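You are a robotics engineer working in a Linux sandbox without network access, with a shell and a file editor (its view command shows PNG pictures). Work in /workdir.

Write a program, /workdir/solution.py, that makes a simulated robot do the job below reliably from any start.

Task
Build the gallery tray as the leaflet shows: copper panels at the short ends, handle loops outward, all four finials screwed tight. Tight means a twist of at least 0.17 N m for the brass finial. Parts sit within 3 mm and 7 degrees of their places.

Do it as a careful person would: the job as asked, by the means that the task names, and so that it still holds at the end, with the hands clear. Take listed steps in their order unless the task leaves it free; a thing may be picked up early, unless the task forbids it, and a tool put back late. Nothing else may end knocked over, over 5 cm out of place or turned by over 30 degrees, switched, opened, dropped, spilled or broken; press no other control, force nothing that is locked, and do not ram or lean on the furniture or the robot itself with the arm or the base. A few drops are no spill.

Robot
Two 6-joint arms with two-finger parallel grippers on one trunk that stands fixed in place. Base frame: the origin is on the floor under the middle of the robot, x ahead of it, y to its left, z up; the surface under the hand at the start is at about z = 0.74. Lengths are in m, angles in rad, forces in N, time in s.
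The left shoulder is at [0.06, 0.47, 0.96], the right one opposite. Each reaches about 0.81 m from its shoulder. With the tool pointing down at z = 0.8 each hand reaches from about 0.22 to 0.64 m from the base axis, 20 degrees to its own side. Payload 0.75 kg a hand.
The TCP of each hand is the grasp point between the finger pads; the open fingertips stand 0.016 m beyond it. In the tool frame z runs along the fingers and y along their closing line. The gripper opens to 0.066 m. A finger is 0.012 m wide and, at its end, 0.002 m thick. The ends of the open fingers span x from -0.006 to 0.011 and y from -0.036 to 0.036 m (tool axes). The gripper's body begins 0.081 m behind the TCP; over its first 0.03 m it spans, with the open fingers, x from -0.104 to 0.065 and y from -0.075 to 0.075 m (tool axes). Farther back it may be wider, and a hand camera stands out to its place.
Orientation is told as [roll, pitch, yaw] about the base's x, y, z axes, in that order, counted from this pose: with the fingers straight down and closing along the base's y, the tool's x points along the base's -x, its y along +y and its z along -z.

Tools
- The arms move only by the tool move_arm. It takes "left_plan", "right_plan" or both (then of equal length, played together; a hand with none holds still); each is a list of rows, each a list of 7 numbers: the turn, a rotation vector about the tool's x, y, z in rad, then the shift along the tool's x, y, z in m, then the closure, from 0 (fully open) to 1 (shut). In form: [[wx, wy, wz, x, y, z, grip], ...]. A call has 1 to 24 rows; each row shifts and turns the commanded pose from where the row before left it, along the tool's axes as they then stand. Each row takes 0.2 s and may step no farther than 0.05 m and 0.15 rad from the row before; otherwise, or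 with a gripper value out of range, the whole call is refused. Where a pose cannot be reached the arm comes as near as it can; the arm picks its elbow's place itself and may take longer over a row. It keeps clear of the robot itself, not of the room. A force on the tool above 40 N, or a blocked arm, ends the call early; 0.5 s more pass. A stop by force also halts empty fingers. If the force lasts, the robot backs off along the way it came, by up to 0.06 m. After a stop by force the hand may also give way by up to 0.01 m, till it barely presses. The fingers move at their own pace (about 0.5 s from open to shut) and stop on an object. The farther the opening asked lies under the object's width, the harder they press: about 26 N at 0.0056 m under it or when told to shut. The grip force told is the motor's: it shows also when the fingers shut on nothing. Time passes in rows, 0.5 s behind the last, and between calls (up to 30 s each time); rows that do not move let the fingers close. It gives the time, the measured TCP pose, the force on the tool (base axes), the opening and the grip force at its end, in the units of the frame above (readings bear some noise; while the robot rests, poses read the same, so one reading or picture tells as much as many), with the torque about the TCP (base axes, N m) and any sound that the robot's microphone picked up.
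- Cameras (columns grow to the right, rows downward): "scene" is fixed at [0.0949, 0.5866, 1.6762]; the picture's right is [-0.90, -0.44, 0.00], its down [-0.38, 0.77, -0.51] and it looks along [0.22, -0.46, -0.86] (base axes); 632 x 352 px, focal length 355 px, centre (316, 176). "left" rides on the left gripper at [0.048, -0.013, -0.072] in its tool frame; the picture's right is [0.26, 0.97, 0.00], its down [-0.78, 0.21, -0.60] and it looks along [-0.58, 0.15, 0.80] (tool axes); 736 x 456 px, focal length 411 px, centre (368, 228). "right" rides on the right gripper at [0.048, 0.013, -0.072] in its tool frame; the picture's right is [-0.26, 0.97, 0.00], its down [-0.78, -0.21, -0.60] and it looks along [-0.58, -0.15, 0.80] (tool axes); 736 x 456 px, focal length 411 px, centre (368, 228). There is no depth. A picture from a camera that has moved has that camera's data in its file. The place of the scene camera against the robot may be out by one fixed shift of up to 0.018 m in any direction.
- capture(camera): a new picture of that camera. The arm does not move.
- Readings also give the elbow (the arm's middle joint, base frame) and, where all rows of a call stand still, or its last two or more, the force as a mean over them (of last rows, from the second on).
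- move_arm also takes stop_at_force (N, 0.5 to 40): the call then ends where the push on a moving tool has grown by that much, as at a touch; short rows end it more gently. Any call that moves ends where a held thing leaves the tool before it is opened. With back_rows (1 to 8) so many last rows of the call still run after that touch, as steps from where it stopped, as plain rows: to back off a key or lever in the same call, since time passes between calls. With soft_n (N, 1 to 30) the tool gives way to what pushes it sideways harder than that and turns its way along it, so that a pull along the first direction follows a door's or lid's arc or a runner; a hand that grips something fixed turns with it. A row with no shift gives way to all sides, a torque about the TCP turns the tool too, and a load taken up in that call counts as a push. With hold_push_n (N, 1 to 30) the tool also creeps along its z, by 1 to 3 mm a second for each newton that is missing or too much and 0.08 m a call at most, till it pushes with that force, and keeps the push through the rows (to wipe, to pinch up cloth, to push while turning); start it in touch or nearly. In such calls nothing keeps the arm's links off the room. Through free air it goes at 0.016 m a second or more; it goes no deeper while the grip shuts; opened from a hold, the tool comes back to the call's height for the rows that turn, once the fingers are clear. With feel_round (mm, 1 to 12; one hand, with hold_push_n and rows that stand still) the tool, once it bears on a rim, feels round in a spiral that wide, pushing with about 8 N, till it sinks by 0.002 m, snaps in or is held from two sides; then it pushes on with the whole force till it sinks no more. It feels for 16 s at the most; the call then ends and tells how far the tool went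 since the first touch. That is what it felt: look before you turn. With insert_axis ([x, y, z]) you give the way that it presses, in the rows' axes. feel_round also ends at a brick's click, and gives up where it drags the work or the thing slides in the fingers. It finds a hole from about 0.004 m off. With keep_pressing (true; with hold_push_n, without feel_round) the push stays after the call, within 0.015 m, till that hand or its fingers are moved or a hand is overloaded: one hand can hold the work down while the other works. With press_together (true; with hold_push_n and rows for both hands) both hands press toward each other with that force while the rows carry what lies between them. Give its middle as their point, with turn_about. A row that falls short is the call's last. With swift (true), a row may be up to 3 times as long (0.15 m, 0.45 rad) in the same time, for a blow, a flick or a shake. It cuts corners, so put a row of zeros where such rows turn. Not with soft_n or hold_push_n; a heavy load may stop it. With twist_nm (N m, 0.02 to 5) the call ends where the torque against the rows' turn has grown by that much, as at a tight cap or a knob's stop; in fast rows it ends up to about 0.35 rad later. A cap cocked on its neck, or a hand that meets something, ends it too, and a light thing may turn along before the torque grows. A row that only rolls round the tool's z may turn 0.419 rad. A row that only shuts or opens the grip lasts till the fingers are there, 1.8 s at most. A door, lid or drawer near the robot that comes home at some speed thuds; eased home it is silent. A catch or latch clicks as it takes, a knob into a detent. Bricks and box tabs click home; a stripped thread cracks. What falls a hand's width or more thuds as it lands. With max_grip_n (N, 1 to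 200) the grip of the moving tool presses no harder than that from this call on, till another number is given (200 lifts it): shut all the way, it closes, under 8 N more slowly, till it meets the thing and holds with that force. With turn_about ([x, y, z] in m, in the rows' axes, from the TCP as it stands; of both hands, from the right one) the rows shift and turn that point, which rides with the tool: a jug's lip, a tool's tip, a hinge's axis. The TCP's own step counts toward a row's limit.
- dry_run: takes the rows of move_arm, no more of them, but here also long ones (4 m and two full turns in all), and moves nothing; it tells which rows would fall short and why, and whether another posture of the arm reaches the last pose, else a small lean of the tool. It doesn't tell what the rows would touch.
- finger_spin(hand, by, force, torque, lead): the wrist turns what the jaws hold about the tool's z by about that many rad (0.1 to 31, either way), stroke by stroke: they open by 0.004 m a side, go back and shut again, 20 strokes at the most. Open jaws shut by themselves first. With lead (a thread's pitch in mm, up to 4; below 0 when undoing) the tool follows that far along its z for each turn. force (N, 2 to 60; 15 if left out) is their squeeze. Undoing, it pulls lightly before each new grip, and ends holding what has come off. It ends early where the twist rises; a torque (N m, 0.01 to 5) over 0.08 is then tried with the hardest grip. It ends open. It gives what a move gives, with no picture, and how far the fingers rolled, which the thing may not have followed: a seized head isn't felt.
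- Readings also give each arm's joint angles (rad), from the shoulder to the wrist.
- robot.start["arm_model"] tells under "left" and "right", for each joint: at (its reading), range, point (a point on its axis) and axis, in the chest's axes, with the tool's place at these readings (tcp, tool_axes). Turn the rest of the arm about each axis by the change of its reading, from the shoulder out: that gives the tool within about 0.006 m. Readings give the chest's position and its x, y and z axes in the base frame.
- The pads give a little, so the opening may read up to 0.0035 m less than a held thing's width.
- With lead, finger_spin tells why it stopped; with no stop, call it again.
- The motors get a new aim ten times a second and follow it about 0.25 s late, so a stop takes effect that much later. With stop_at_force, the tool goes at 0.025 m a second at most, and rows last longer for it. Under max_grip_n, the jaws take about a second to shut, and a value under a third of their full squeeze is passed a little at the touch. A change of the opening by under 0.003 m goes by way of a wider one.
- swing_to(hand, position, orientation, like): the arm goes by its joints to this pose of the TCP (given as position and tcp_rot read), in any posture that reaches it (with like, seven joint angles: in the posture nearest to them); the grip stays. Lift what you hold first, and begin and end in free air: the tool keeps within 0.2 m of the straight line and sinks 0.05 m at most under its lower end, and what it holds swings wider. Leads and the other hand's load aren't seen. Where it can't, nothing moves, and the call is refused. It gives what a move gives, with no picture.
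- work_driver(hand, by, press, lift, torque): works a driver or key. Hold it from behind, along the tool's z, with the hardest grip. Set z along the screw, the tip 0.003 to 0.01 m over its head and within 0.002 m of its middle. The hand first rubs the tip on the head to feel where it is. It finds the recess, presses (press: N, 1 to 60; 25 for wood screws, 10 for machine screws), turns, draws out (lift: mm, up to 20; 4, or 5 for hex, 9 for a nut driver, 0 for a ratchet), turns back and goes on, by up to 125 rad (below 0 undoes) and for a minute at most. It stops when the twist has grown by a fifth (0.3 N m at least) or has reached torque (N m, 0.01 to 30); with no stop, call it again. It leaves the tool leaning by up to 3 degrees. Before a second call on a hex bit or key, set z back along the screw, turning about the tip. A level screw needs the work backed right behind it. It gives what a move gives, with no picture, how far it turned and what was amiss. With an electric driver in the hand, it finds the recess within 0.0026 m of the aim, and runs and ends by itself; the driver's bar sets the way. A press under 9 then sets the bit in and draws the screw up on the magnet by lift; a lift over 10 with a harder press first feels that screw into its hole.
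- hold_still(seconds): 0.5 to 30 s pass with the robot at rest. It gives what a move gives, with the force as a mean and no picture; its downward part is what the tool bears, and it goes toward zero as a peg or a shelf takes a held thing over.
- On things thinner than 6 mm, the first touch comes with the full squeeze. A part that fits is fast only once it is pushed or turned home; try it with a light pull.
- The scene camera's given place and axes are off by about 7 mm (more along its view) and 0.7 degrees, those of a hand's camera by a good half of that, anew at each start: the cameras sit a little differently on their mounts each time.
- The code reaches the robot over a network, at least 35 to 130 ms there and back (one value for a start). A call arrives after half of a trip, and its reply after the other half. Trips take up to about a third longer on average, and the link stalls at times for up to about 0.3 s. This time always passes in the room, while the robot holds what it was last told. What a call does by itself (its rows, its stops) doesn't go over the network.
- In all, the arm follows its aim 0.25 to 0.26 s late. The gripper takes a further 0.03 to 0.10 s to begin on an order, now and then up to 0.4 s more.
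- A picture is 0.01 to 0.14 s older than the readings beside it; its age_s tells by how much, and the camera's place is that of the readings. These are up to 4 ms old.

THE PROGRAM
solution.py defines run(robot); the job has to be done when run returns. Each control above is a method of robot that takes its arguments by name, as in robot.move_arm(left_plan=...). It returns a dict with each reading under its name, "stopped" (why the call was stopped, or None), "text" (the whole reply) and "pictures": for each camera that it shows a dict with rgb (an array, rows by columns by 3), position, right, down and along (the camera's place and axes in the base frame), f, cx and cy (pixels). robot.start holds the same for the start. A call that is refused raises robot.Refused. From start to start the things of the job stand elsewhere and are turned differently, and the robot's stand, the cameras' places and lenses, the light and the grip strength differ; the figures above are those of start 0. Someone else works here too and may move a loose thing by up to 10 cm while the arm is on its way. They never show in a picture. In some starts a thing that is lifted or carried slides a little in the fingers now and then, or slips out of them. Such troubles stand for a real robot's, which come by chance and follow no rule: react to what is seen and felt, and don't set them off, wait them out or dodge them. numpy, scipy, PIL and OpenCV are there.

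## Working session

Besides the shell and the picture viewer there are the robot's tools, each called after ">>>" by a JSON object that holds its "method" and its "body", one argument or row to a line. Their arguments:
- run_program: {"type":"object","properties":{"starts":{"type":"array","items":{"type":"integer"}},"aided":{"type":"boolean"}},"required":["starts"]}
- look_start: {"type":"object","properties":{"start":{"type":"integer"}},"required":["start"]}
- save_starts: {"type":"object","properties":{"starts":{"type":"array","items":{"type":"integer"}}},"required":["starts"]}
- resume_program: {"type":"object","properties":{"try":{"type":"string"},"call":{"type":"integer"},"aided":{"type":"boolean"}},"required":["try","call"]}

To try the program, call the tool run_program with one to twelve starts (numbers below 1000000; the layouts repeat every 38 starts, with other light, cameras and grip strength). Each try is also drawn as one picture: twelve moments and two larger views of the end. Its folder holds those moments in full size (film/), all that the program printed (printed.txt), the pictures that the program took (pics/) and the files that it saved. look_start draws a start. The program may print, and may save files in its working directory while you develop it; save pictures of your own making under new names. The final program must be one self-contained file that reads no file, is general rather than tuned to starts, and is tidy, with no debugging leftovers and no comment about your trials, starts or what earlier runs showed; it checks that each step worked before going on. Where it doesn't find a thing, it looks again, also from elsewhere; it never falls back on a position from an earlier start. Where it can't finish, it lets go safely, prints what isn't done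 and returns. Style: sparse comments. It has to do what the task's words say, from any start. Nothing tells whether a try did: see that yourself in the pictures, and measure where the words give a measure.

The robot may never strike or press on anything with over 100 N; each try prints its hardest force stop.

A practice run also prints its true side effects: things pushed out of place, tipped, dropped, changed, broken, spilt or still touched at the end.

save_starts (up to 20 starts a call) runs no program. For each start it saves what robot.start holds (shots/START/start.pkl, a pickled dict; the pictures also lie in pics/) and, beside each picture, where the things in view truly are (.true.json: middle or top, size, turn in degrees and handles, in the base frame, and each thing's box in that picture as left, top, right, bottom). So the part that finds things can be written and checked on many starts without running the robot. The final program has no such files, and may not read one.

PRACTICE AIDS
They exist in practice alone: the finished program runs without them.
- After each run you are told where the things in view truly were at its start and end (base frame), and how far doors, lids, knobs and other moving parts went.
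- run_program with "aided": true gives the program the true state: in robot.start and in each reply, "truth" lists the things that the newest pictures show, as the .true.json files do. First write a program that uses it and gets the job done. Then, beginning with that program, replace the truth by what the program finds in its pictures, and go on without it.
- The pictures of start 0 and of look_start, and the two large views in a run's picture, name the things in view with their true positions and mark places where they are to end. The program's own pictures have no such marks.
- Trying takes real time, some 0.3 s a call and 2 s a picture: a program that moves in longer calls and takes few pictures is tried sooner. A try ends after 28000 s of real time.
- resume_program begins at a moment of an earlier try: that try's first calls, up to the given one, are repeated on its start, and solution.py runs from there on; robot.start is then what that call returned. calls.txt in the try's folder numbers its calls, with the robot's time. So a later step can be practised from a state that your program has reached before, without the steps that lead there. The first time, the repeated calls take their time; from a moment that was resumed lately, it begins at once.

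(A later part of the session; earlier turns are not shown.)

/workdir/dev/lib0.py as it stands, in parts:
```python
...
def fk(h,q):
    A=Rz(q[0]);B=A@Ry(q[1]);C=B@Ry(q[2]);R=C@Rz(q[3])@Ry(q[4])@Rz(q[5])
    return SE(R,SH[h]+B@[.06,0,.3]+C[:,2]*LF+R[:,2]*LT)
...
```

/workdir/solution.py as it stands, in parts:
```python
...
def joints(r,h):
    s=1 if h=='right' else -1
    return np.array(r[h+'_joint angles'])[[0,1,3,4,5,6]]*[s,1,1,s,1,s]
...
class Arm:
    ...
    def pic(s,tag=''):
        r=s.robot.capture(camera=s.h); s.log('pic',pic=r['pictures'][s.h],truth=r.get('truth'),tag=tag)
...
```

```bash
cd /workdir; cat > dev/e4a.py <<'E'
from lib0 import *
import collections,glob
np.set_printoptions(precision=1,suppress=True,linewidth=220)
for s in (3,6,9,24):
    out=pickle.load(open(sorted(glob.glob(f'runs/*_start{s}/out.pkl'))[-1],'rb'));G=collections.defaultdict(list)
    for tag,qs,q in out:G[tag].append((qs[-1]-q,(fk('left',q)-fk('left',qs[-1]))[:3,3],q))
    for t,v in G.items():
        l=np.array([x[0] for x in v])*1e3;e=np.array([x[1] for x in v])*1e3
        if t[1]=='creep':
            if t[0]==1:
                for j in (0,1,2,4):print(j,l[:,j].round().astype(int))
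        else: print(t,'lag',l.mean(0),'sd',l.std(0),'xyz sd',e.std(0).round(2).tolist())
E
python3 dev/e4a.py
```

```text
(0, 0.03, 1) lag [ -1.6  -0.6 -16.6  -2.5  -6.9  -3.3] sd [1.7 4.6 6.7 1.8 4.4 3.2] xyz sd [0.85, 1.05, 1.08]
(0, 0.03, 3) lag [ -1.4  -7.7 -13.1  -6.2  -3.1  -1.6] sd [1.1 2.  2.9 1.6 2.8 2.6] xyz sd [0.64, 0.43, 0.47]
(0, 0.03, 8) lag [ -1.6  -5.9 -15.1  -7.   -4.    0. ] sd [1.5 1.9 3.  2.1 3.8 2.7] xyz sd [0.61, 0.67, 0.74]
(1, 0.03, 1) lag [ -0.8  -3.2 -26.3  -6.9   1.   -2. ] sd [ 2.1  8.7 20.1  1.9 14.4  1.7] xyz sd [1.23, 0.84, 1.26]
(1, 0.03, 3) lag [ -2.3  -1.2 -31.5  -5.9   3.5  -1.1] sd [ 1.7  6.8 12.1  1.8  6.7  3. ] xyz sd [0.95, 0.74, 0.74]
(1, 0.03, 8) lag [ -4.2  -2.8 -25.   -4.1   5.5  -3.3] sd [ 1.3  6.7 10.1  2.   6.1  2.6] xyz sd [1.15, 0.55, 1.84]
(0, 0.02, 1) lag [ -1.8  -4.6 -16.1  -3.   -3.4  -1.1] sd [1.5 2.2 4.4 1.8 5.1 2.3] xyz sd [0.6, 0.53, 0.84]
(0, 0.045, 2) lag [ -2.   -5.  -14.8  -2.1  -4.8  -5.6] sd [1.5 1.7 2.6 2.6 3.  3.5] xyz sd [0.65, 0.3, 0.48]
(0, 0.03, -1) lag [  0.8 -14.9 -11.9  -1.5   2.8   2.5] sd [0.7 2.1 2.4 1.  2.  2.1] xyz sd [0.33, 0.67, 0.91]
(1, 0.02, 1) lag [ -1.2  -3.5 -30.7  -3.7   4.6  -1.8] sd [1.7 7.6 9.1 1.9 5.7 1.7] xyz sd [0.33, 1.1, 2.8]
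(1, 0.045, 2) lag [  1.    2.8 -31.8  -3.7   0.7  -2. ] sd [0.9 4.1 7.5 1.1 4.2 1.9] xyz sd [0.5, 0.48, 0.62]
(1, 0.03, -1) lag [  1.  -11.9 -20.3  -1.4   4.4   1.7] sd [0.8 3.  9.9 0.8 6.9 1.9] xyz sd [0.68, 0.59, 2.88]
(0, 0.016, 2) lag [-1.6 -3.3 -2.9  0.  -1.4 -3.1] sd [1.9 2.  3.8 0.6 2.6 2. ] xyz sd [0.81, 0.81, 0.77]
(0, 0.016, 2, 'more') lag [-1.7 -3.2 -2.4  0.4 -1.5 -3.2] sd [1.6 1.5 3.4 0.3 2.5 1.7] xyz sd [0.74, 0.6, 0.58]
(0, 0.016, 4) lag [-0.7 -2.8 -2.6  0.5 -1.6 -1.4] sd [1.4 2.2 2.4 0.  1.4 1.1] xyz sd [0.57, 0.59, 0.62]
(0, 0.016, 4, 'more') lag [-0.8 -3.8 -3.2  0.5 -0.4 -1.4] sd [1.3 1.6 2.  0.1 1.9 1. ] xyz sd [0.56, 0.39, 0.6]
(0, 0.016, 12) lag [-0.5  0.  -1.6  0.7 -5.7 -2.2] sd [1.5 1.8 2.6 0.6 3.8 1.8] xyz sd [0.53, 0.53, 1.25]
(0, 0.016, 12, 'more') lag [-0.4 -0.2 -0.3  0.5 -6.9 -1.6] sd [1.3 2.3 1.4 0.1 2.8 1.8] xyz sd [0.49, 0.46, 1.12]
(1, 0.016, 2) lag [  0.8 -26.4   9.    1.7 -13.9   0.5] sd [ 1.3  7.3 11.7  0.7  5.9  1.6] xyz sd [0.92, 0.63, 2.48]
(1, 0.016, 2, 'more') lag [  0.4 -25.3   7.5   1.9 -13.6  -0.6] sd [ 1.1  7.8 11.1  0.5  6.6  1.5] xyz sd [0.89, 0.35, 2.85]
(1, 0.016, 4) lag [ -1.3 -19.4  -1.6   1.2  -8.2  -1.4] sd [1.1 8.8 9.3 0.6 4.8 1.5] xyz sd [1.04, 0.83, 5.11]
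(1, 0.016, 4, 'more') lag [ -1.2 -18.7   3.    1.4 -11.2  -1.1] sd [1.1 8.7 8.4 0.5 4.8 1.4] xyz sd [0.75, 0.91, 4.79]
(1, 0.016, 12) lag [ -0.8 -25.2   8.1   1.2 -16.4  -1.1] sd [1.  7.1 4.2 0.8 2.8 1.2] xyz sd [0.85, 0.5, 3.25]
(1, 0.016, 12, 'more') lag [ -0.8 -23.5   3.1   1.6 -12.6  -0.8] sd [0.9 7.3 6.8 0.6 3.9 0.9] xyz sd [1.11, 0.72, 4.14]
0 [ 1  2  1  2  2  3  3  2  1  1  1  2  3  4  3  2  1  2  3  2  1  2  2  3  1  0 -1 -2 -1 -2 -3 -2 -2 -2 -3 -3 -1 -1 -2 -2 -4 -3 -3 -4 -2  0 -2 -2]
1 [ -5  -4  -2  -1  -4  -6  -6  -7  -8  -5  -3  -6   0  -2  -6  -6  -5  -5  -3  -8  -7  -7  -7  -4 -10 -12 -15 -16 -20 -20 -25 -24 -26 -27 -29 -31 -32 -35 -34 -32 -37 -33 -37 -32 -34 -35 -34 -36]
2 [-18 -22 -23 -23 -12 -17 -18 -14 -19 -19 -17 -10 -25 -21 -21 -17 -20 -15 -17 -16 -18 -16 -12 -18 -16 -18 -18 -22 -19 -18 -12 -11 -17 -14  -8  -8 -17 -18 -19 -25 -13 -24 -19 -23  -9 -16 -18  -5]
4 [ 5 12 11 12  5  4  5  2 10  7  9  6 14 13  5  8 12  8 11  4 12  5  5 10  4  3  1  6  2  7  0 -1  7  0  0 -2  7  7  5 11  5  6  3 12 -2  3  7 -4]
```

```bash
cd /workdir; mkdir -p src; cat > src/10_geom.py <<'E'
"""Builds the gallery tray with two arms, guided by the hand cameras.

Poses are 4x4 matrices in the base frame. A part's frame has its origin in the middle of its underside,
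x along its length and z up. The tray's frame lies in the middle of its upper face.
"""
import itertools

import cv2
import numpy as np
from scipy.spatial.transform import Rotation

cv2.setNumThreads(1)
PI = np.pi
DEG = PI / 180
inv = np.linalg.inv
norm = np.linalg.norm


class Failed(Exception):
    """A step did not work."""


# ---------------------------------------------------------------- geometry

def rot_x(a):
    c, s = np.cos(a), np.sin(a)
    return np.array([[1, 0, 0], [0, c, -s], [0, s, c]])


def rot_y(a):
    c, s = np.cos(a), np.sin(a)
    return np.array([[c, 0, s], [0, 1, 0], [-s, 0, c]])


def rot_z(a):
    c, s = np.cos(a), np.sin(a)
    return np.array([[c, -s, 0], [s, c, 0], [0, 0, 1]])


def rot(vector):
    return cv2.Rodrigues(np.array(vector, float))[0]


def rotvec(T):
    return Rotation.from_matrix(T[:3, :3]).as_rotvec()


def angle(A, B):
    return np.arccos(np.clip(((A[:3, :3] * B[:3, :3]).sum() - 1) / 2, -1, 1))


def pose(R=np.eye(3), p=(0, 0, 0)):
    T = np.eye(4)
    T[:3, :3], T[:3, 3] = R, p
    return T


def shift(x=0, y=0, z=0):
    return pose(p=(x, y, z))


def flat(x, y, z, yaw):
    return pose(rot_z(yaw), (x, y, z))


def twist(v):
    return pose(rot(v[:3]), v[3:])


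def untwist(T):
    return np.r_[rotvec(T), T[:3, 3]]


def apply(T, points):
    return np.asarray(points, float) @ T[:3, :3].T + T[:3, 3]


def yaw_of(T):
    return np.arctan2(T[1, 0], T[0, 0])


def wrap(a, period=2 * PI):
    return (a + period / 2) % period - period / 2


def blend(A, B, u):
    return pose(A[:3, :3] @ rot(u * rotvec(inv(A) @ B)), A[:3, 3] + u * (B - A)[:3, 3])


def apart(A, B):
    return norm((A - B)[:3, 3])


# ---------------------------------------------------------------- kinematics

DOWN = np.diag([-1.0, 1.0, -1.0])
UPPER_ARM = np.array([0.06, 0, 0.3])
FOREARM, HAND = 0.3, 0.1997
REACH = 0.594
Q_MIN = np.array([-2.0, -1.5, 0.3, -2.0, 0.3, -2.95])
Q_MAX = np.array([2.0, 1.2, 2.95, 2.0, 2.12, 2.95])


def tool(p, yaw=0, tilt=0, roll=0):
    """Fingers down at p, leaning by tilt towards the direction yaw, which the camera faces."""
    return pose(rot_z(yaw) @ rot_y(-tilt) @ rot_x(roll) @ DOWN, p)


def forward(shoulder, q):
    upper = rot_z(q[0]) @ rot_y(q[1])
    fore = upper @ rot_y(q[2])
    R = fore @ rot_z(q[3]) @ rot_y(q[4]) @ rot_z(q[5])
    return pose(R, shoulder + upper @ UPPER_ARM + fore[:, 2] * FOREARM + R[:, 2] * HAND)


def inverse(shoulder, T):
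    w = T[:3, 3] - HAND * T[:3, 2] - shoulder
    a, b = norm(UPPER_ARM), FOREARM
    d = np.clip(norm(w), 0.05, a + b - 1e-6)
    waist, slope = np.arctan2(w[1], w[0]), np.arctan2(norm(w[:2]), w[2])
    upper = slope - np.arccos((a * a + d * d - b * b) / (2 * a * d)) - np.arctan2(UPPER_ARM[0], UPPER_ARM[2])
    fore = slope + np.arccos((b * b + d * d - a * a) / (2 * b * d))
    M = (rot_z(waist) @ rot_y(fore)).T @ T[:3, :3]
    return np.array([waist, upper, fore - upper, np.arctan2(M[1, 2], M[0, 2]),
                     np.arccos(np.clip(M[2, 2], -1, 1)), np.arctan2(M[2, 1], -M[2, 0])])


def gravity(q):
    """Rough torque of the arm's own weight on each joint."""
    fore = rot_y(q[1] + q[2])
    rolled = fore @ rot_z(q[3])
    elbow = (rot_y(q[1]) @ UPPER_ARM)[0]
    hand = rolled @ rot_y(q[4]) @ rot_z(q[5]) @ [-0.01, 0, 0.09]
    wrist = 7.35 * np.array([-hand[1], hand[0], 0])
    at_elbow = wrist[1] + 3.53 * fore[0, 2]
    return np.array([0, at_elbow + 19.8 * elbow, at_elbow, wrist @ fore[:, 2], wrist @ rolled[:, 1], 0])
E
python3 - <<'E'
exec(open('/workdir/src/10_geom.py').read())
S=np.array([.06,.47,.96])
for z in (.755,.78,.82,.87,.9):
  for t in (0,20,35,45):
    r=.4
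    while True:
        T=tool([.06+r,.47,z],0,t*DEG);q=inverse(S,T)
        if norm(T[:3,3]-HAND*T[:3,2]-S)>REACH or q[1]>1.2: break
        r+=.002
    print(z,t,round(r,3),q.round(2),gravity(q).round(1))
E
```

```text
0.755 0 0.594 [0.   1.19 0.59 0.   1.36 0.  ] [0.  9.5 3.5 0.  0.1 0. ]
0.755 20 0.662 [0.   1.21 0.6  0.   0.99 0.  ] [0.  9.7 3.7 0.  0.3 0. ]
0.755 35 0.702 [0.   1.21 0.67 0.   0.65 0.  ] [0.  9.8 3.8 0.  0.4 0. ]
0.755 45 0.72 [0.   1.21 0.76 0.   0.39 0.  ] [0.  9.8 3.8 0.  0.5 0. ]
0.78 0 0.594 [0.   1.15 0.59 0.   1.41 0.  ] [0.  9.5 3.6 0.  0.1 0. ]
0.78 20 0.664 [0.   1.18 0.56 0.   1.05 0.  ] [0.  9.7 3.8 0.  0.3 0. ]
0.78 35 0.708 [0.   1.2  0.6  0.   0.73 0.  ] [0.  9.8 3.9 0.  0.4 0. ]
0.78 45 0.73 [0.   1.21 0.66 0.   0.49 0.  ] [0.  9.9 3.9 0.  0.5 0. ]
0.82 0 0.592 [0.   1.08 0.58 0.   1.48 0.  ] [0.  9.4 3.6 0.  0.1 0. ]
0.82 20 0.662 [0.   1.11 0.57 0.   1.12 0.  ] [0.  9.7 3.8 0.  0.3 0. ]
0.82 35 0.71 [0.   1.15 0.56 0.   0.82 0.  ] [0.  9.8 3.9 0.  0.4 0. ]
0.82 45 0.736 [0.   1.18 0.58 0.   0.59 0.  ] [0.  9.9 4.  0.  0.5 0. ]
0.87 0 0.584 [0.   0.99 0.59 0.   1.56 0.  ] [0.  9.2 3.6 0.  0.1 0. ]
0.87 20 0.656 [0.   1.03 0.56 0.   1.2  0.  ] [0.  9.5 3.8 0.  0.3 0. ]
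0.87 35 0.704 [0.   1.05 0.59 0.   0.88 0.  ] [0.  9.7 4.  0.  0.4 0. ]
0.87 45 0.734 [0.   1.1  0.58 0.   0.68 0.  ] [0.  9.9 4.  0.  0.5 0. ]
0.9 0 0.578 [0.   0.94 0.58 0.   1.61 0.  ] [0.  9.1 3.6 0.  0.1 0. ]
0.9 20 0.65 [0.   0.97 0.57 0.   1.25 0.  ] [0.  9.4 3.8 0.  0.3 0. ]
0.9 35 0.7 [0.   1.01 0.59 0.   0.94 0.  ] [0.  9.6 4.  0.  0.4 0. ]
0.9 45 0.73 [0.   1.04 0.59 0.   0.72 0.  ] [0.  9.8 4.  0.  0.5 0. ]
```

```bash
cd /workdir; cat > src/20_arm.py <<'E'


# ---------------------------------------------------------------- arms

SAG = np.array([0, -0.0025, -0.0025, -0.010, -0.006, 0])
FRICTION = np.array([0.0016, 0.0135, 0.009, 0.003, 0.004, 0.003])
OPEN = 0.066


class Arm:
    """One arm. Its methods take true poses and allow for calibration, sag and friction."""

    def __init__(self, robot, name):
        self.robot, self.name = robot, name
        self.side = 1 if name == "left" else -1
        start = robot.start
        self.shoulder = np.round(np.add(start["arm_model"][name]["point"][1], start["chest position"]), 3)
        self.errors = np.zeros(18)
        self.read(start)
        self.mount = inv(self.reading) @ camera_pose(start["pictures"][name])
        self.aim = self.reading
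        self.goal = self.q
        self.trend = np.zeros(6)
        self.trim = np.zeros(6)
        self.grip = 0.0
        self.in_step = False

    def read(self, reply):
        n = self.name
        R = Rotation.from_euler("xyz", reply[n + "_tcp_rot"]).as_matrix() @ DOWN
        self.reading = pose(R, reply[n + "_position"])
        s = -self.side
        q = np.array(reply[n + "_joint angles"])[[0, 1, 3, 4, 5, 6]] * [s, 1, 1, s, 1, s]
        back = inv(forward(self.shoulder, q))
        weight = np.array([1, 1, 1, 4, 4, 4])
        J = np.array([untwist(back @ forward(self.shoulder, q + e * 1e-4)) * weight / 1e-4 for e in np.eye(6)]).T
        self.q = q + np.linalg.solve(J.T @ J + np.eye(6), J.T @ (untwist(back @ self.reading) * weight))
        self.gap = reply[n + "_finger_gap"]
        self.force = np.array(reply[n + "_ft_force"])
        self.reply = reply

    def true_pose(self, q, errors=None):
        e = self.errors if errors is None else errors
        return forward(self.shoulder, q + e[:6] + e[6:12] * gravity(q))

    def eye(self, errors=None):
        """The camera's pose in the tool frame."""
        e = self.errors if errors is None else errors
        return self.mount @ twist(e[12:])

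    @property
    def tcp(self):
        return self.true_pose(self.q)

    def motors(self, T):
        q = inverse(self.shoulder, T) - self.errors[:6]
        return q - self.errors[6:12] * gravity(q)

    def stretch(self, T):
        return norm(T[:3, 3] - HAND * T[:3, 2] - self.shoulder)

    def reaches(self, T, spare=0.0):
        if not 0.13 < self.stretch(T) < REACH - spare:
            return False
        q = inverse(self.shoulder, T) - self.errors[:6]
        return bool((q > Q_MIN).all() and (q < Q_MAX).all())

    def command(self, q):
        self.trend = np.clip(self.trend + (q - self.goal) / 0.0012, -1, 1)
        self.goal = q
        ask = q + SAG * gravity(q) + FRICTION * self.trend + self.trim
        return forward(self.shoulder, np.clip(ask, Q_MIN - 0.07, Q_MAX + [0, 0.02, 0.07, 0.07, 0.07, 0.07]))

    def send(self, aims, **options):
        """Plays commanded poses; gives the reason if the motion was stopped."""
        rows = []
        for T in aims:
            n = int(max(apart(self.aim, T) / 0.0495, angle(self.aim, T) / 0.149)) + 1
            for step in [blend(self.aim, T, (i + 1) / n) for i in range(n)]:
                rows.append([*untwist(inv(self.aim) @ step).tolist(), float(self.grip)])
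                self.aim = step
        for i in range(0, len(rows), 24):
            self.read(self.robot.move_arm(**{self.name + "_plan": rows[i:i + 24]}, **options))
            if self.reply["stopped"]:
                self.lose_step()
                return self.reply["stopped"]
        return None

    def lose_step(self):
        self.aim, self.goal, self.in_step = self.reading, self.q, False
        self.trend, self.trim = np.zeros(6), -SAG * gravity(self.q)

    def get_in_step(self, T=None):
        """An absolute move in free air, after which the commanded pose is known again."""
        self.trim = np.zeros(6)
        aim = self.command(self.goal if T is None else self.motors(T))
        turn = Rotation.from_matrix(aim[:3, :3] @ DOWN).as_euler("xyz")
        self.read(self.robot.swing_to(hand=self.name, position=aim[:3, 3].tolist(), orientation=turn.tolist(),
                                      like=self.reply[self.name + "_joint angles"]))
        self.aim, self.in_step = aim, True

    def follow(self, poses, **options):
        return self.send([self.command(self.motors(T)) for T in poses], **options)

    def line(self, T, step=0.02, start=None):
        A = self.true_pose(self.goal) if start is None else start
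        n = int(max(apart(A, T) / step, angle(A, T) / 0.12)) + 1
        return [blend(A, T, (i + 1) / n) for i in range(n)]

    def move(self, T, step=0.02, **options):
        return self.follow(self.line(T, step), **options)

    def arc(self, A, B):
        """Poses from A to B by way of the joints, never lower than the straight line."""
        a, b = self.motors(A), self.motors(B)
        path, last = [], A
        for u in np.linspace(0, 1, 241)[1:-1]:
            T = self.true_pose(a + u * (b - a))
            T[2, 3] = max(T[2, 3], A[2, 3] + u * (B[2, 3] - A[2, 3]))
            if apart(last, T) > 0.035 or angle(last, T) > 0.115:
                path.append(T)
                last = T
        return path + [B]

    def settle(self, T, tolerance=0.0004, tries=6):
        for _ in range(tries):
            miss = (T - self.tcp)[:3, 3]
            if norm(miss * [1, 1, 0.5]) < tolerance:
                return True
            q = self.motors(T)
            before = self.trend
            self.goal = self.q
            self.trim = self.trim + 0.8 * (q - self.q)
            self.send([self.command(q)])
        return False

    def fingers(self, gap, **options):
        self.grip = float(np.clip(1 - gap / OPEN, 0, 1))
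        return self.send([self.aim], **options)

    def look(self):
        return Picture(self.robot.capture(camera=self.name)["pictures"][self.name], self)
E
cat > src/30_vision.py <<'E'


# ---------------------------------------------------------------- pictures

def camera_pose(data):
    U, _, V = np.linalg.svd(np.c_[data["right"], data["down"], data["along"]])
    return pose(U @ V, data["position"])


class Picture:
    def __init__(self, data, arm):
        self.arm, self.q, self.gap = arm, arm.q, arm.gap
        self.rgb = np.asarray(data["rgb"])
        self.soft = cv2.GaussianBlur(self.rgb.astype(np.float32), (0, 0), 0.7)
        self.f = data["f"]
        self.centre = np.array([data["cx"], data["cy"]]) - 0.5
        self.size = np.array(self.rgb.shape[1::-1])
        self.tcp = arm.tcp
        self.camera = self.tcp @ arm.eye()

    def project(self, X):
        return X[..., :2] / np.maximum(X[..., 2:], 0.005) * self.f + self.centre

    def inside(self, uv, margin=4):
        return ((uv > margin) & (uv < self.size - 1 - margin)).all(-1)

    def from_above(self, image, frame, half, cell):
        """The image laid on the frame's xy plane; rows run along y and columns along x."""
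        K = np.array([[self.f, 0, self.centre[0]], [0, self.f, self.centre[1]], [0, 0, 1]])
        grid = np.array([[cell, 0, -half[0]], [0, cell, -half[1]], [0, 0, 1]])
        H = K @ (inv(self.camera) @ frame)[:3, [0, 1, 3]] @ grid
        w, h = (int(round(2 * v / cell)) + 1 for v in half)
        out = cv2.warpPerspective(image, H, (w, h), flags=cv2.INTER_LINEAR | cv2.WARP_INVERSE_MAP)
        out[H[2, 0] * np.arange(w) + H[2, 1] * np.arange(h)[:, None] + H[2, 2] < 0.02] = 0
        return out


def sample(image, uv):
    uv = uv.astype(np.float32)
    return cv2.remap(image, uv[..., 0], uv[..., 1], cv2.INTER_LINEAR, borderMode=cv2.BORDER_REPLICATE)


def segment(a, b, step=0.003):
    """Rows of point and direction along a straight edge."""
    a, b = np.array(a, float), np.array(b, float)
    n = max(1, round(norm(b - a) / step))
    return np.c_[a + np.outer((np.arange(n) + 0.5) / n, b - a), np.tile((b - a) / norm(b - a), (n, 1))]


def ring(centre, r, start=0, sweep=2 * PI, step=0.003):
    n = max(4, round(sweep * r / step))
    a = start + sweep * (np.arange(n) + 0.5) / n
    return np.c_[np.add(centre, r * np.c_[np.cos(a), np.sin(a), 0 * a]), -np.sin(a), np.cos(a), 0 * a]


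def rectangle(a, b, z, step=0.003, cut=0.0):
    return np.vstack([segment((cut - a, s * b, z), (a - cut, s * b, z), step) for s in (1, -1)]
                     + [segment((s * a, cut - b, z), (s * a, b - cut, z), step) for s in (1, -1)])


def trace(pic, T, edges):
    """Camera coordinates, pixels and picture normals of edge samples; T is their pose in the camera."""
    X = apply(T, edges[:, :3])
    uv = pic.project(X)
    along = pic.project(X + 1e-4 * edges[:, 3:6] @ T[:3, :3].T) - uv
    along /= norm(along, axis=1)[:, None] + 1e-12
    return X, uv, along[:, ::-1] * [1, -1]


def nearest_edge(pic, uv, normal, radius, lines):
    """Signed pixels from each sample to the nearest bright line or colour step across it."""
    offsets = np.arange(-radius - 3, radius + 4)
    grid = uv[:, None] + normal[:, None] * offsets[:, None]
    along = (normal[:, ::-1] * [1, -1])[:, None]
    P = sum(sample(pic.soft, grid + k * along) for k in (-1, 0, 1)) / 3
    if lines:
        P = P.min(2)
        s = P[:, 2:-2] - (P[:, :-4] + P[:, 4:]) / 2
        strong = P[:, 3:-3] - np.maximum(P[:, :-6], P[:, 6:]) > 12
    else:
        s = norm(P[:, 3:-1] - P[:, 1:-3], axis=2)
        strong = s[:, 1:-1] > np.maximum(12, 0.3 * s.max(1, keepdims=True))
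    peak = strong & (s[:, 1:-1] >= s[:, :-2]) & (s[:, 1:-1] > s[:, 2:])
    d = offsets[3:-3] + (s[:, 2:] - s[:, :-2]) / 2 / np.maximum(2 * s[:, 1:-1] - s[:, 2:] - s[:, :-2], 1e-6)
    d = np.where(peak, d, 1e3)
    return d[np.arange(len(d)), np.abs(d).argmin(1)]


def pixel_gradient(pic, X, normal):
    return np.c_[normal, -(normal * X[:, :2]).sum(1) / X[:, 2]] * pic.f / X[:, 2:]
E
cat > src/40_calib.py <<'E'


# ---------------------------------------------------------------- self-calibration on the tray's inlay

TABLE = 0.74
FLOOR = 0.010
FRAME = rectangle(0.108, 0.047, 0)
ORNAMENT = np.vstack([ring((0, 0, 0), r) for r in (0.047, 0.020, 0.0169)] + [
    ring((s * (0.053 + 0.008 * k), (j - (5 - k) / 2) * 0.013, 0), 0.0064, (s < 0) * PI - 1.15, 2.3, 0.004)
    for s in (1, -1) for k in range(6) for j in range(6 - k)])
INLAY = np.vstack([FRAME, ORNAMENT])
RIM = rectangle(0.147, 0.0845, 0, 0.006, 0.02)


def fit_inlay(pic, T, radii):
    """Free fit of the tray's pose T in the camera; gives it with its information and the samples that agree."""
    for radius in radii:
        H, g = np.diag([1e2] * 3 + [1e3] * 3), np.zeros(6)
        for edges, lines in [(INLAY, True)] if radius < 4 else [(FRAME, True), (RIM, False)]:
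            X, uv, normal = trace(pic, T, edges)
            d = nearest_edge(pic, uv, normal, int(np.ceil(radius)), lines)
            w = pic.inside(uv) * np.clip(1 - (d / radius) ** 2, 0, 1) ** 2
            a = pixel_gradient(pic, X, normal)
            J = np.c_[np.cross(X, a), a]
            H += J.T @ (J * w[:, None])
            g += J.T @ (w * d)
        T = twist(np.linalg.solve(H, g)) @ T
    return T, H, int((pic.inside(uv) & (np.abs(d) < 0.5)).sum())


def tray_guesses(pic, count=4):
    grey = pic.rgb.min(2)
    ground = cv2.morphologyEx(grey, cv2.MORPH_OPEN, np.ones((7, 7), np.uint8))
    lines = ((grey.astype(int) - ground > 35) & (ground < 90)).astype(np.float32)
    cell, half, middle = 0.002, np.array([0.3, 0.4]), np.array([0.43, 0])
    seen = pic.from_above(cv2.blur(lines, (3, 3)), shift(*middle, TABLE + FLOOR), half, cell)
    seen = cv2.GaussianBlur(seen, (0, 0), 2)
    found = []
    for yaw in np.arange(0, PI, 6 * DEG):
        stamp = np.zeros((125, 125), np.float32)
        at = np.round(apply(flat(0, 0, 0, yaw), INLAY[:, :3])[:, :2] / cell).astype(int) + 62
        stamp[at[:, 1], at[:, 0]] = np.where(np.arange(len(at)) < len(FRAME), 2, 1)
        _, score, _, where = cv2.minMaxLoc(cv2.filter2D(seen, -1, stamp, borderType=cv2.BORDER_CONSTANT))
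        found.append((score, flat(*(middle - half + np.array(where) * cell), TABLE + FLOOR, yaw)))
    return [T for _, T in sorted(found, key=lambda f: -f[0])[:count]]


def find_inlay(pic, guess=None):
    """The tray's pose in the camera and its information, or None."""
    def starts():
        if guess is not None:
            yield guess, (3, 2, 1.5, 1.5)
            yield guess, (16, 10, 6, 4, 3, 2, 1.5, 1.5)
        guesses = tray_guesses(pic)
        for dx, dy in ((0, 0), (0.015, 0), (-0.015, 0), (0, 0.01), (0, -0.01)):
            for T in guesses:
                yield T @ shift(dx, dy), (16, 12, 9, 6, 4, 3, 2, 1.5, 1.5)

    best = (None, None, 0)
    for T, radii in starts():
        best = max(best, fit_inlay(pic, inv(pic.camera) @ T, radii), key=lambda f: f[2])
        if best[2] > 300:
            break
    return best[:2] if best[2] > 230 else None


class Calibration:
    """Joint offsets, give under load and camera mounts of both arms, from views of the tray."""

    SPREAD = np.array([0.03, 0.01, 0.02, 0.06, 0.05, 0.07, 1e-6, 3e-4, 8e-4, 0.005, 0.005, 1e-6,
                       0.0045, 0.0045, 0.0045, 0.005, 0.005, 0.006])
    NOISE = np.diag([0.0007] * 3 + [0.0002] * 3) ** 2

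    def __init__(self, arms):
        self.arms, self.views = arms, []
        self.x = np.zeros(37)
        self.cost = 0.0

    def tray(self, x=None, place=-1):
        x = self.x if x is None else x
        px, py, yaw = x[37:].reshape(-1, 3)[place]
        return flat(px, py, TABLE + FLOOR + x[36], yaw)

    def solve(self, views, x):
        prior = 1 / np.r_[self.SPREAD, self.SPREAD, 0.003, np.full(len(x) - 37, 100.0)] ** 2
        for _ in range(3):
            H, g, cost = np.diag(prior), -prior * x, prior @ x ** 2
            for arm, q, T, weight, place in views:
                own = np.arange(18) + 18 * self.arms.index(arm)

                def miss(y):
                    return untwist(inv(arm.true_pose(q, y[own]) @ arm.eye(y[own])) @ self.tray(y, place) @ inv(T))

                r, J = miss(x), np.zeros((6, len(x)))
                for i in [*own, 36, *range(37 + 3 * place, 40 + 3 * place)]:
                    J[:, i] = (miss(x + 1e-5 * (np.arange(len(x)) == i)) - r) / 1e-5
                H += J.T @ weight @ J
                g -= J.T @ weight @ r
                cost += r @ weight @ r
            step = np.linalg.solve(H, g)
            x, cost = x + step, cost - step @ g
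            if np.abs(step).max() < 0.004:
                break
        return x, cost

    def add(self, pic):
        found = find_inlay(pic, self.tray() if self.views else None)
        if found is None:
            return False
        T, H = found
        if (pic.camera @ T)[1, 0] < 0:
            T = T @ flat(0, 0, 0, PI)
        seen = pic.camera @ T
        options = [self.x] * bool(self.views) + [np.r_[self.x, seen[:2, 3], yaw_of(seen)]]
        for x in options:  # the second option: the tray has been moved
            views = self.views + [(pic.arm, pic.q, T, inv(0.1 * inv(H) + self.NOISE), (len(x) - 40) // 3)]
            x, cost = self.solve(views, x)
            if cost < self.cost + 50:
                self.views, self.x, self.cost = views, x, cost
                for i, arm in enumerate(self.arms):
                    arm.errors = x[18 * i:18 * i + 18]
                return True
        return False


def view_pose(arm, target, distance, yaw, tilt, roll=0, row=170):
    """A tool pose whose camera sees the target between the open fingers, at that picture row."""
    T = tool((0, 0, 0), yaw, tilt, roll)
    ray = np.array([0, (row - 228) / 411, 1])
    T[:3, 3] = target - apply(T @ arm.eye(), distance * ray / norm(ray))
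    return T


def calibration_poses(arm, centre):
    """Views of the tray over a wide range of the wrist's joints."""
    heading = np.arctan2(*(centre - arm.shoulder)[1::-1])
    options = []
    for yaw, tilt, roll, distance in itertools.product(range(-160, 161, 20), range(-35, 36, 10), range(-30, 31, 15),
                                                       (0.23, 0.28)):
        T = view_pose(arm, centre, distance, heading + yaw * DEG, tilt * DEG, roll * DEG)
        if T[2, 3] > TABLE + 0.125 and T[0, 3] < centre[0] + 0.06 and arm.reaches(T, 0.01):
            options.append((arm.motors(T), tilt, T))
    wanted = [(0, 0.8, 0), (0.4, 1.5, 0.6), (-0.4, 1.0, 1.3), (0.3, 1.1, 2.2), (-0.3, 1.6, 0.3), (0.4, 0.9, -0.5),
              (-0.3, 1.4, -1.3), (0, 1.0, -2.2)]
    return [min(options, key=lambda o: norm((o[0][3:] - w) * [1, 1, 1.5]) + 0.012 * max(0, -o[1]))[2] for w in wanted]
E
cat > dev/hooks.py <<'E'

# ---- dev hooks
import pickle, os, time, copy
np.set_printoptions(precision=2, suppress=True, linewidth=200)
_LOGF = open('log.txt', 'a', buffering=1)
CALLS = []
def log(*a): print('[%d]' % len(CALLS), *a, file=_LOGF)
class Rec:
    def __init__(s, robot):
        s._r = robot; s.start = robot.start; s.Refused = robot.Refused; s.f = open('calls.pkl', 'wb'); s.n = 0
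        pickle.dump(robot.start, s.f)
    def __getattr__(s, k):
        def f(**kw):
            try: r = getattr(s._r, k)(**kw)
            except s.Refused as e:
                pickle.dump((k, kw, str(e)), s.f); s.f.flush(); log('REFUSED', k, e); raise
            c = dict(r); c['pictures'] = {n: {a: b for a, b in p.items() if a != 'rgb'} for n, p in r['pictures'].items()}
            CALLS.append(k); pickle.dump((k, kw, c), s.f); s.f.flush()
            if r.get('truth'): s.truth = r['truth']
            ex = {a: b for a, b in c.items() if not a.startswith(('left_', 'right_', 'chest', 'left joints', 'right joints')) and a not in ('pictures', 'truth', 'text', 'time', 'taken') and b}
            if ex: log('  reply', k, ex)
            return r
        return f
SHOTS = []
def shot(arm, tag):
    p = arm.look(); SHOTS.append(dict(tag=tag, h=arm.name, png=cv2.imencode('.png', p.rgb)[1], camera=p.camera, tcp=p.tcp, gap=p.gap, q=p.q, truth=arm.robot.__dict__.get('truth')))
    pickle.dump(SHOTS, open('shots.pkl', 'wb')); return p
def go(a, T): return a.follow(a.arc(a.true_pose(a.goal), T))
def park(a): return tool((0.33, 0.42 * a.side, 0.93))
def setup(robot):
    robot = Rec(robot); arms = [Arm(robot, 'left'), Arm(robot, 'right')]; cal = Calibration(arms)
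    for a in arms: a.get_in_step(park(a))
    for a in arms:
        c = cal.tray()[:3, 3] if cal.views else np.array([.42, 0, .75])
        go(a, view_pose(a, c, .33, -a.side * 70 * DEG, 15 * DEG)); t = time.process_time(); log('first', cal.add(a.look()), time.process_time() - t)
        for T in calibration_poses(a, cal.tray()[:3, 3]):
            go(a, T); t = time.process_time(); ok = cal.add(shot(a, 'cal')); log(a.name, ok, a.q, round(cal.cost, 1), cal.x[36:] * 1e3, round(time.process_time() - t, 2))
        log(a.errors * 1e3); go(a, park(a))
    return robot, arms, cal
E
cat > dev/e5.py <<'E'
def run(robot):
    truth=robot.start['truth']
    robot,(L,R),cal=setup(robot);W=cal.tray();pickle.dump((W,L.errors,R.errors,L.mount,R.mount),open('cal.pkl','wb'))
    mode={436:0,362:1,373:2}[round(truth[0]['centre'][0]*1000)]
    def orbit(a,c,tag,views):
        for d,y,t in views:
            T=view_pose(a,np.array(c),d,y*DEG,t*DEG,row=130)
            if a.reaches(T):
                go(a,shift(z=max(0,.86-T[2,3]))@T);a.move(T);shot(a,tag);a.move(shift(z=max(0,.86-T[2,3]))@T)
            else: log('unreach',tag,d,y,t)
    def grab(a,T,tag,gap=.045):
        go(a,shift(z=.09)@T);a.fingers(gap);a.move(shift(z=.03)@T);a.settle(shift(z=.03)@T,.001);a.move(T,.01);a.settle(T,.001);shot(a,tag+'_pre');a.fingers(0);log(tag,'gap',a.gap,a.reply[a.name+'_grasp_force'],untwist(inv(T)@a.tcp)*1e3);shot(a,tag+'_grip')
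        a.move(shift(z=.06)@T);shot(a,tag+'_up');log('up',a.gap,a.force,(a.tcp-T)[:3,3]*1e3);a.move(T,.01);a.fingers(gap);a.move(shift(z=.1)@T);a.fingers(OPEN)
    if mode==0:
        orbit(L,(.286,.37,.77),'post',((.125,-90,0),(.125,-28,-20),(.14,30,15)))
        orbit(L,(.491,.323,.775),'panel',((.14,87,0),(.17,87,20),(.15,10,-10)))
        grab(L,tool((.286,.37,.781),-28*DEG),'post')
        grab(L,tool((.356,.259,.778),-98*DEG,25*DEG),'postt')
        grab(L,tool((.491,.323,.789),-3*DEG),'panel',.025)
        go(L,park(L))
        orbit(R,(.495,-.328,.755),'finial',((.12,0,0),(.14,10,30),(.125,-60,-20)))
        orbit(R,(.333,-.371,.75),'handle',((.16,-107,-10),(.17,-17,20),(.17,73,25),(.16,73,-15)))
        orbit(R,(.26,-.13,.745),'rail',((.13,90,0),(.13,0,15),(.25,0,-10)))
        grab(R,tool((.26,-.014,.758),90*DEG),'rail')
        grab(R,tool((.495,-.328,.762),0),'finial')
        for a in(L,R):
            go(a,tool((.33,.45*a.side,.9),a.side*20*DEG))
            for g in(.066,.045,.02,.003): a.fingers(g);log(g,a.gap);shot(a,'fingers')
    if mode==1:
        a=L;rng=np.random.default_rng(1)
        for p in ([.36,.13,.87],[.45,.06,.85]):
            T=tool(p,-PI/2);go(a,T)
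            for i in range(4): a.send([a.aim]);log('zero',(a.tcp-T)[:3,3]*1e3,(a.q-a.goal)*1e3)
            for i in range(6): a.follow(a.line(shift(z=.015)@T,.01)+a.line(T,.005,shift(z=.015)@T));log('cycle',(a.tcp-T)[:3,3]*1e3,(a.q-a.goal)*1e3)
            for i in range(5):
                T=tool(p+rng.uniform(-.004,.004,3),-PI/2);a.follow(a.line(shift(z=.015)@T,.01)+a.line(T,.005,shift(z=.015)@T));o=[]
                for k in range(7): o.append((a.tcp-T)[:3,3]*1e3);a.settle(T,0,1)
                log('settle',*[x.round(1) for x in o])
    if mode==2:
        a=L;T=tool(apply(W,(.125,.0625,.034)),yaw_of(W)-PI)
        go(a,shift(z=.07)@T);a.fingers(.03);a.move(T,.01);a.settle(T,.001);shot(a,'stud');a.fingers(0);log('stud gap',a.gap)
        for i in range(1,9):
            a.move(shift(y=.01*i,x=.002*i)@T,.005);log('drag',(a.tcp-T)[:3,3]*1e3,a.force,a.gap)
        a.fingers(.03);a.move(shift(z=.09)@a.tcp);a.fingers(OPEN);shot(a,'after');go(a,park(a))
E
cat src/[1-4]*.py dev/hooks.py dev/e5.py > solution.py; python3 -c "import ast;ast.parse(open('solution.py').read())"
```

```text
(no output)
```

>>> {"method": "run_program", "body": {
  "starts": [0,3,6],
  "aided": true
}}

```text
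start 0: the program ran to its end; ended at 243 s after 199 calls; force stops 0; side effects: none; picture: runs/008_start0/film.png
truly, at the start (base frame, m): oblong tray middle [0.436, 0.055, 0.777], turned 93.0 degrees; grooved post middle [0.286, 0.37, 0.76], turned -118.0 degrees; grooved post middle [0.399, 0.339, 0.76], turned -22.0 degrees; grooved post middle [0.605, 0.304, 0.76], turned -97.0 degrees; grooved post middle [0.28, 0.508, 0.76], turned 172.0 degrees; grooved post middle [0.549, 0.269, 0.76], turned 44.0 degrees; grooved post middle [0.356, 0.259, 0.76], turned 82.0 degrees; brass panel middle [0.501, 0.503, 0.772], turned -3.0 degrees; brass panel middle [0.497, 0.431, 0.772], turned -3.0 degrees; brass panel middle [0.495, 0.395, 0.772], turned -3.0 degrees; brass panel middle [0.491, 0.323, 0.772], turned -3.0 degrees; copper panel middle [0.499, 0.467, 0.772], turned -3.0 degrees; copper panel middle [0.493, 0.359, 0.772], turned -3.0 degrees; wooden rail middle [0.26, -0.014, 0.744], turned -90.0 degrees; wooden rail middle [0.581, 0.008, 0.744], turned -93.0 degrees; loop handle middle [0.373, -0.195, 0.752], turned 161.0 degrees
truly, at the end (base frame, m): oblong tray middle [0.436, 0.055, 0.777], turned 93.0 degrees; grooved post middle [0.399, 0.339, 0.76], turned -22.0 degrees; grooved post middle [0.605, 0.304, 0.76], turned -97.0 degrees; grooved post middle [0.28, 0.508, 0.76], turned 172.0 degrees; grooved post middle [0.549, 0.269, 0.76], turned 44.0 degrees; grooved post middle [0.353, 0.26, 0.76], turned 83.0 degrees; brass panel middle [0.501, 0.503, 0.772], turned -3.0 degrees; brass panel middle [0.497, 0.431, 0.772], turned -3.0 degrees; brass panel middle [0.495, 0.395, 0.772], turned -3.0 degrees; brass panel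 middle [0.49, 0.324, 0.772], turned -2.0 degrees; copper panel middle [0.499, 0.467, 0.772], turned -3.0 degrees; copper panel middle [0.493, 0.359, 0.772], turned -3.0 degrees; wooden rail middle [0.258, -0.013, 0.744], turned -90.0 degrees; wooden rail middle [0.581, 0.008, 0.744], turned -93.0 degrees; loop handle middle [0.373, -0.195, 0.752], turned 161.0 degrees; loop handle middle [0.333, -0.371, 0.752], turned -107.0 degrees

start 3: the program ran to its end; ended at 179 s after 143 calls; force stops 0; side effects: none; picture: runs/008_start3/film.png
truly, at the start (base frame, m): oblong tray middle [0.362, 0.023, 0.777], turned -96.0 degrees; grooved post middle [0.389, 0.212, 0.76], turned 123.0 degrees; grooved post middle [0.455, 0.236, 0.76], turned -144.0 degrees; grooved post middle [0.334, 0.344, 0.76], turned -171.0 degrees; grooved post middle [0.462, 0.558, 0.76], turned -79.0 degrees; grooved post middle [0.335, 0.46, 0.76], turned 116.0 degrees; brass panel middle [0.491, 0.467, 0.772], turned -16.0 degrees; brass panel middle [0.472, 0.398, 0.772], turned -16.0 degrees; brass panel middle [0.462, 0.363, 0.772], turned -16.0 degrees; brass panel middle [0.443, 0.294, 0.772], turned -16.0 degrees; copper panel middle [0.481, 0.432, 0.772], turned -16.0 degrees; copper panel middle [0.452, 0.328, 0.772], turned -16.0 degrees; wooden rail middle [0.207, 0.053, 0.744], turned -89.0 degrees; wooden rail middle [0.509, -0.078, 0.744], turned 94.0 degrees; loop handle middle [0.257, -0.184, 0.752], turned -87.0 degrees; loop handle middle [0.348, -0.347, 0.752], turned 172.0 degrees
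truly, at the end (base frame, m): oblong tray middle [0.362, 0.023, 0.777], turned -96.0 degrees; grooved post middle [0.389, 0.212, 0.76], turned 123.0 degrees; grooved post middle [0.455, 0.236, 0.76], turned -144.0 degrees; grooved post middle [0.334, 0.344, 0.76], turned -171.0 degrees; grooved post middle [0.462, 0.558, 0.76], turned -79.0 degrees; grooved post middle [0.335, 0.46, 0.76], turned 116.0 degrees; brass panel middle [0.491, 0.467, 0.772], turned -16.0 degrees; brass panel middle [0.472, 0.398, 0.772], turned -16.0 degrees; brass panel middle [0.462, 0.363, 0.772], turned -16.0 degrees; brass panel middle [0.443, 0.294, 0.772], turned -16.0 degrees; copper panel middle [0.481, 0.432, 0.772], turned -16.0 degrees; copper panel middle [0.452, 0.328, 0.772], turned -16.0 degrees; wooden rail middle [0.207, 0.053, 0.744], turned -89.0 degrees; wooden rail middle [0.509, -0.078, 0.744], turned 94.0 degrees; loop handle middle [0.257, -0.184, 0.752], turned -87.0 degrees; loop handle middle [0.348, -0.347, 0.752], turned 172.0 degrees

start 6: the program crashed; ended at 7 s after 4 calls; force stops 0; side effects: none; picture: runs/008_start6/film.png
truly, at the start (base frame, m): oblong tray middle [0.373, 0.003, 0.777], turned -90.0 degrees; grooved post middle [0.235, 0.47, 0.76], turned -168.0 degrees; grooved post middle [0.326, 0.474, 0.76], turned 47.0 degrees; grooved post middle [0.532, 0.29, 0.76], turned -63.0 degrees; grooved post middle [0.51, 0.188, 0.76], turned 120.0 degrees; grooved post middle [0.431, 0.515, 0.76], turned 87.0 degrees; grooved post middle [0.266, 0.202, 0.76], turned -128.0 degrees; brass panel middle [0.43, 0.42, 0.772], turned 2.0 degrees; brass panel middle [0.432, 0.348, 0.772], turned 2.0 degrees; brass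 panel middle [0.433, 0.312, 0.772], turned 2.0 degrees; brass panel middle [0.435, 0.24, 0.772], turned 2.0 degrees; copper panel middle [0.431, 0.384, 0.772], turned 2.0 degrees; copper panel middle [0.434, 0.276, 0.772], turned 2.0 degrees; wooden rail middle [0.21, 0.08, 0.744], turned -94.0 degrees; wooden rail middle [0.524, 0.02, 0.744], turned -76.0 degrees; loop handle middle [0.26, -0.247, 0.752], turned -148.0 degrees
truly, at the end (base frame, m): oblong tray middle [0.373, 0.003, 0.777], turned -90.0 degrees; grooved post middle [0.235, 0.47, 0.76], turned -168.0 degrees; grooved post middle [0.326, 0.474, 0.76], turned 47.0 degrees; grooved post middle [0.51, 0.188, 0.76], turned 120.0 degrees; grooved post middle [0.431, 0.515, 0.76], turned 87.0 degrees; grooved post middle [0.266, 0.202, 0.76], turned -128.0 degrees; brass panel middle [0.43, 0.42, 0.772], turned 2.0 degrees; brass panel middle [0.433, 0.312, 0.772], turned 2.0 degrees; brass panel middle [0.435, 0.24, 0.772], turned 2.0 degrees; copper panel middle [0.431, 0.384, 0.772], turned 2.0 degrees; copper panel middle [0.434, 0.276, 0.772], turned 2.0 degrees; wooden rail middle [0.21, 0.08, 0.744], turned -94.0 degrees; wooden rail middle [0.524, 0.02, 0.744], turned -76.0 degrees; loop handle middle [0.42, -0.38, 0.752], turned -176.0 degrees; brass finial middle [0.396, -0.197, 0.754], turned -64.0 degrees; brass finial middle [0.474, -0.2, 0.754], turned 49.0 degrees
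Traceback (most recent call last):
  File "solution.py", line 555, in run
    robot,(L,R),cal=setup(robot);W=cal.tray();pickle.dump((W,L.errors,R.errors,L.mount,R.mount),open('cal.pkl','wb'))
                    ~~~~~^^^^^^^
  File "solution.py", line 549, in setup
    for T in calibration_poses(a, cal.tray()[:3, 3]):
                                  ~~~~~~~~^^
  File "solution.py", line 449, in tray
    px, py, yaw = x[37:].reshape(-1, 3)[place]
                  ~~~~~~~~~~~~~~~~~~~~~^^^^^^^
IndexError: index -1 is out of bounds for axis 0 with size 0
```

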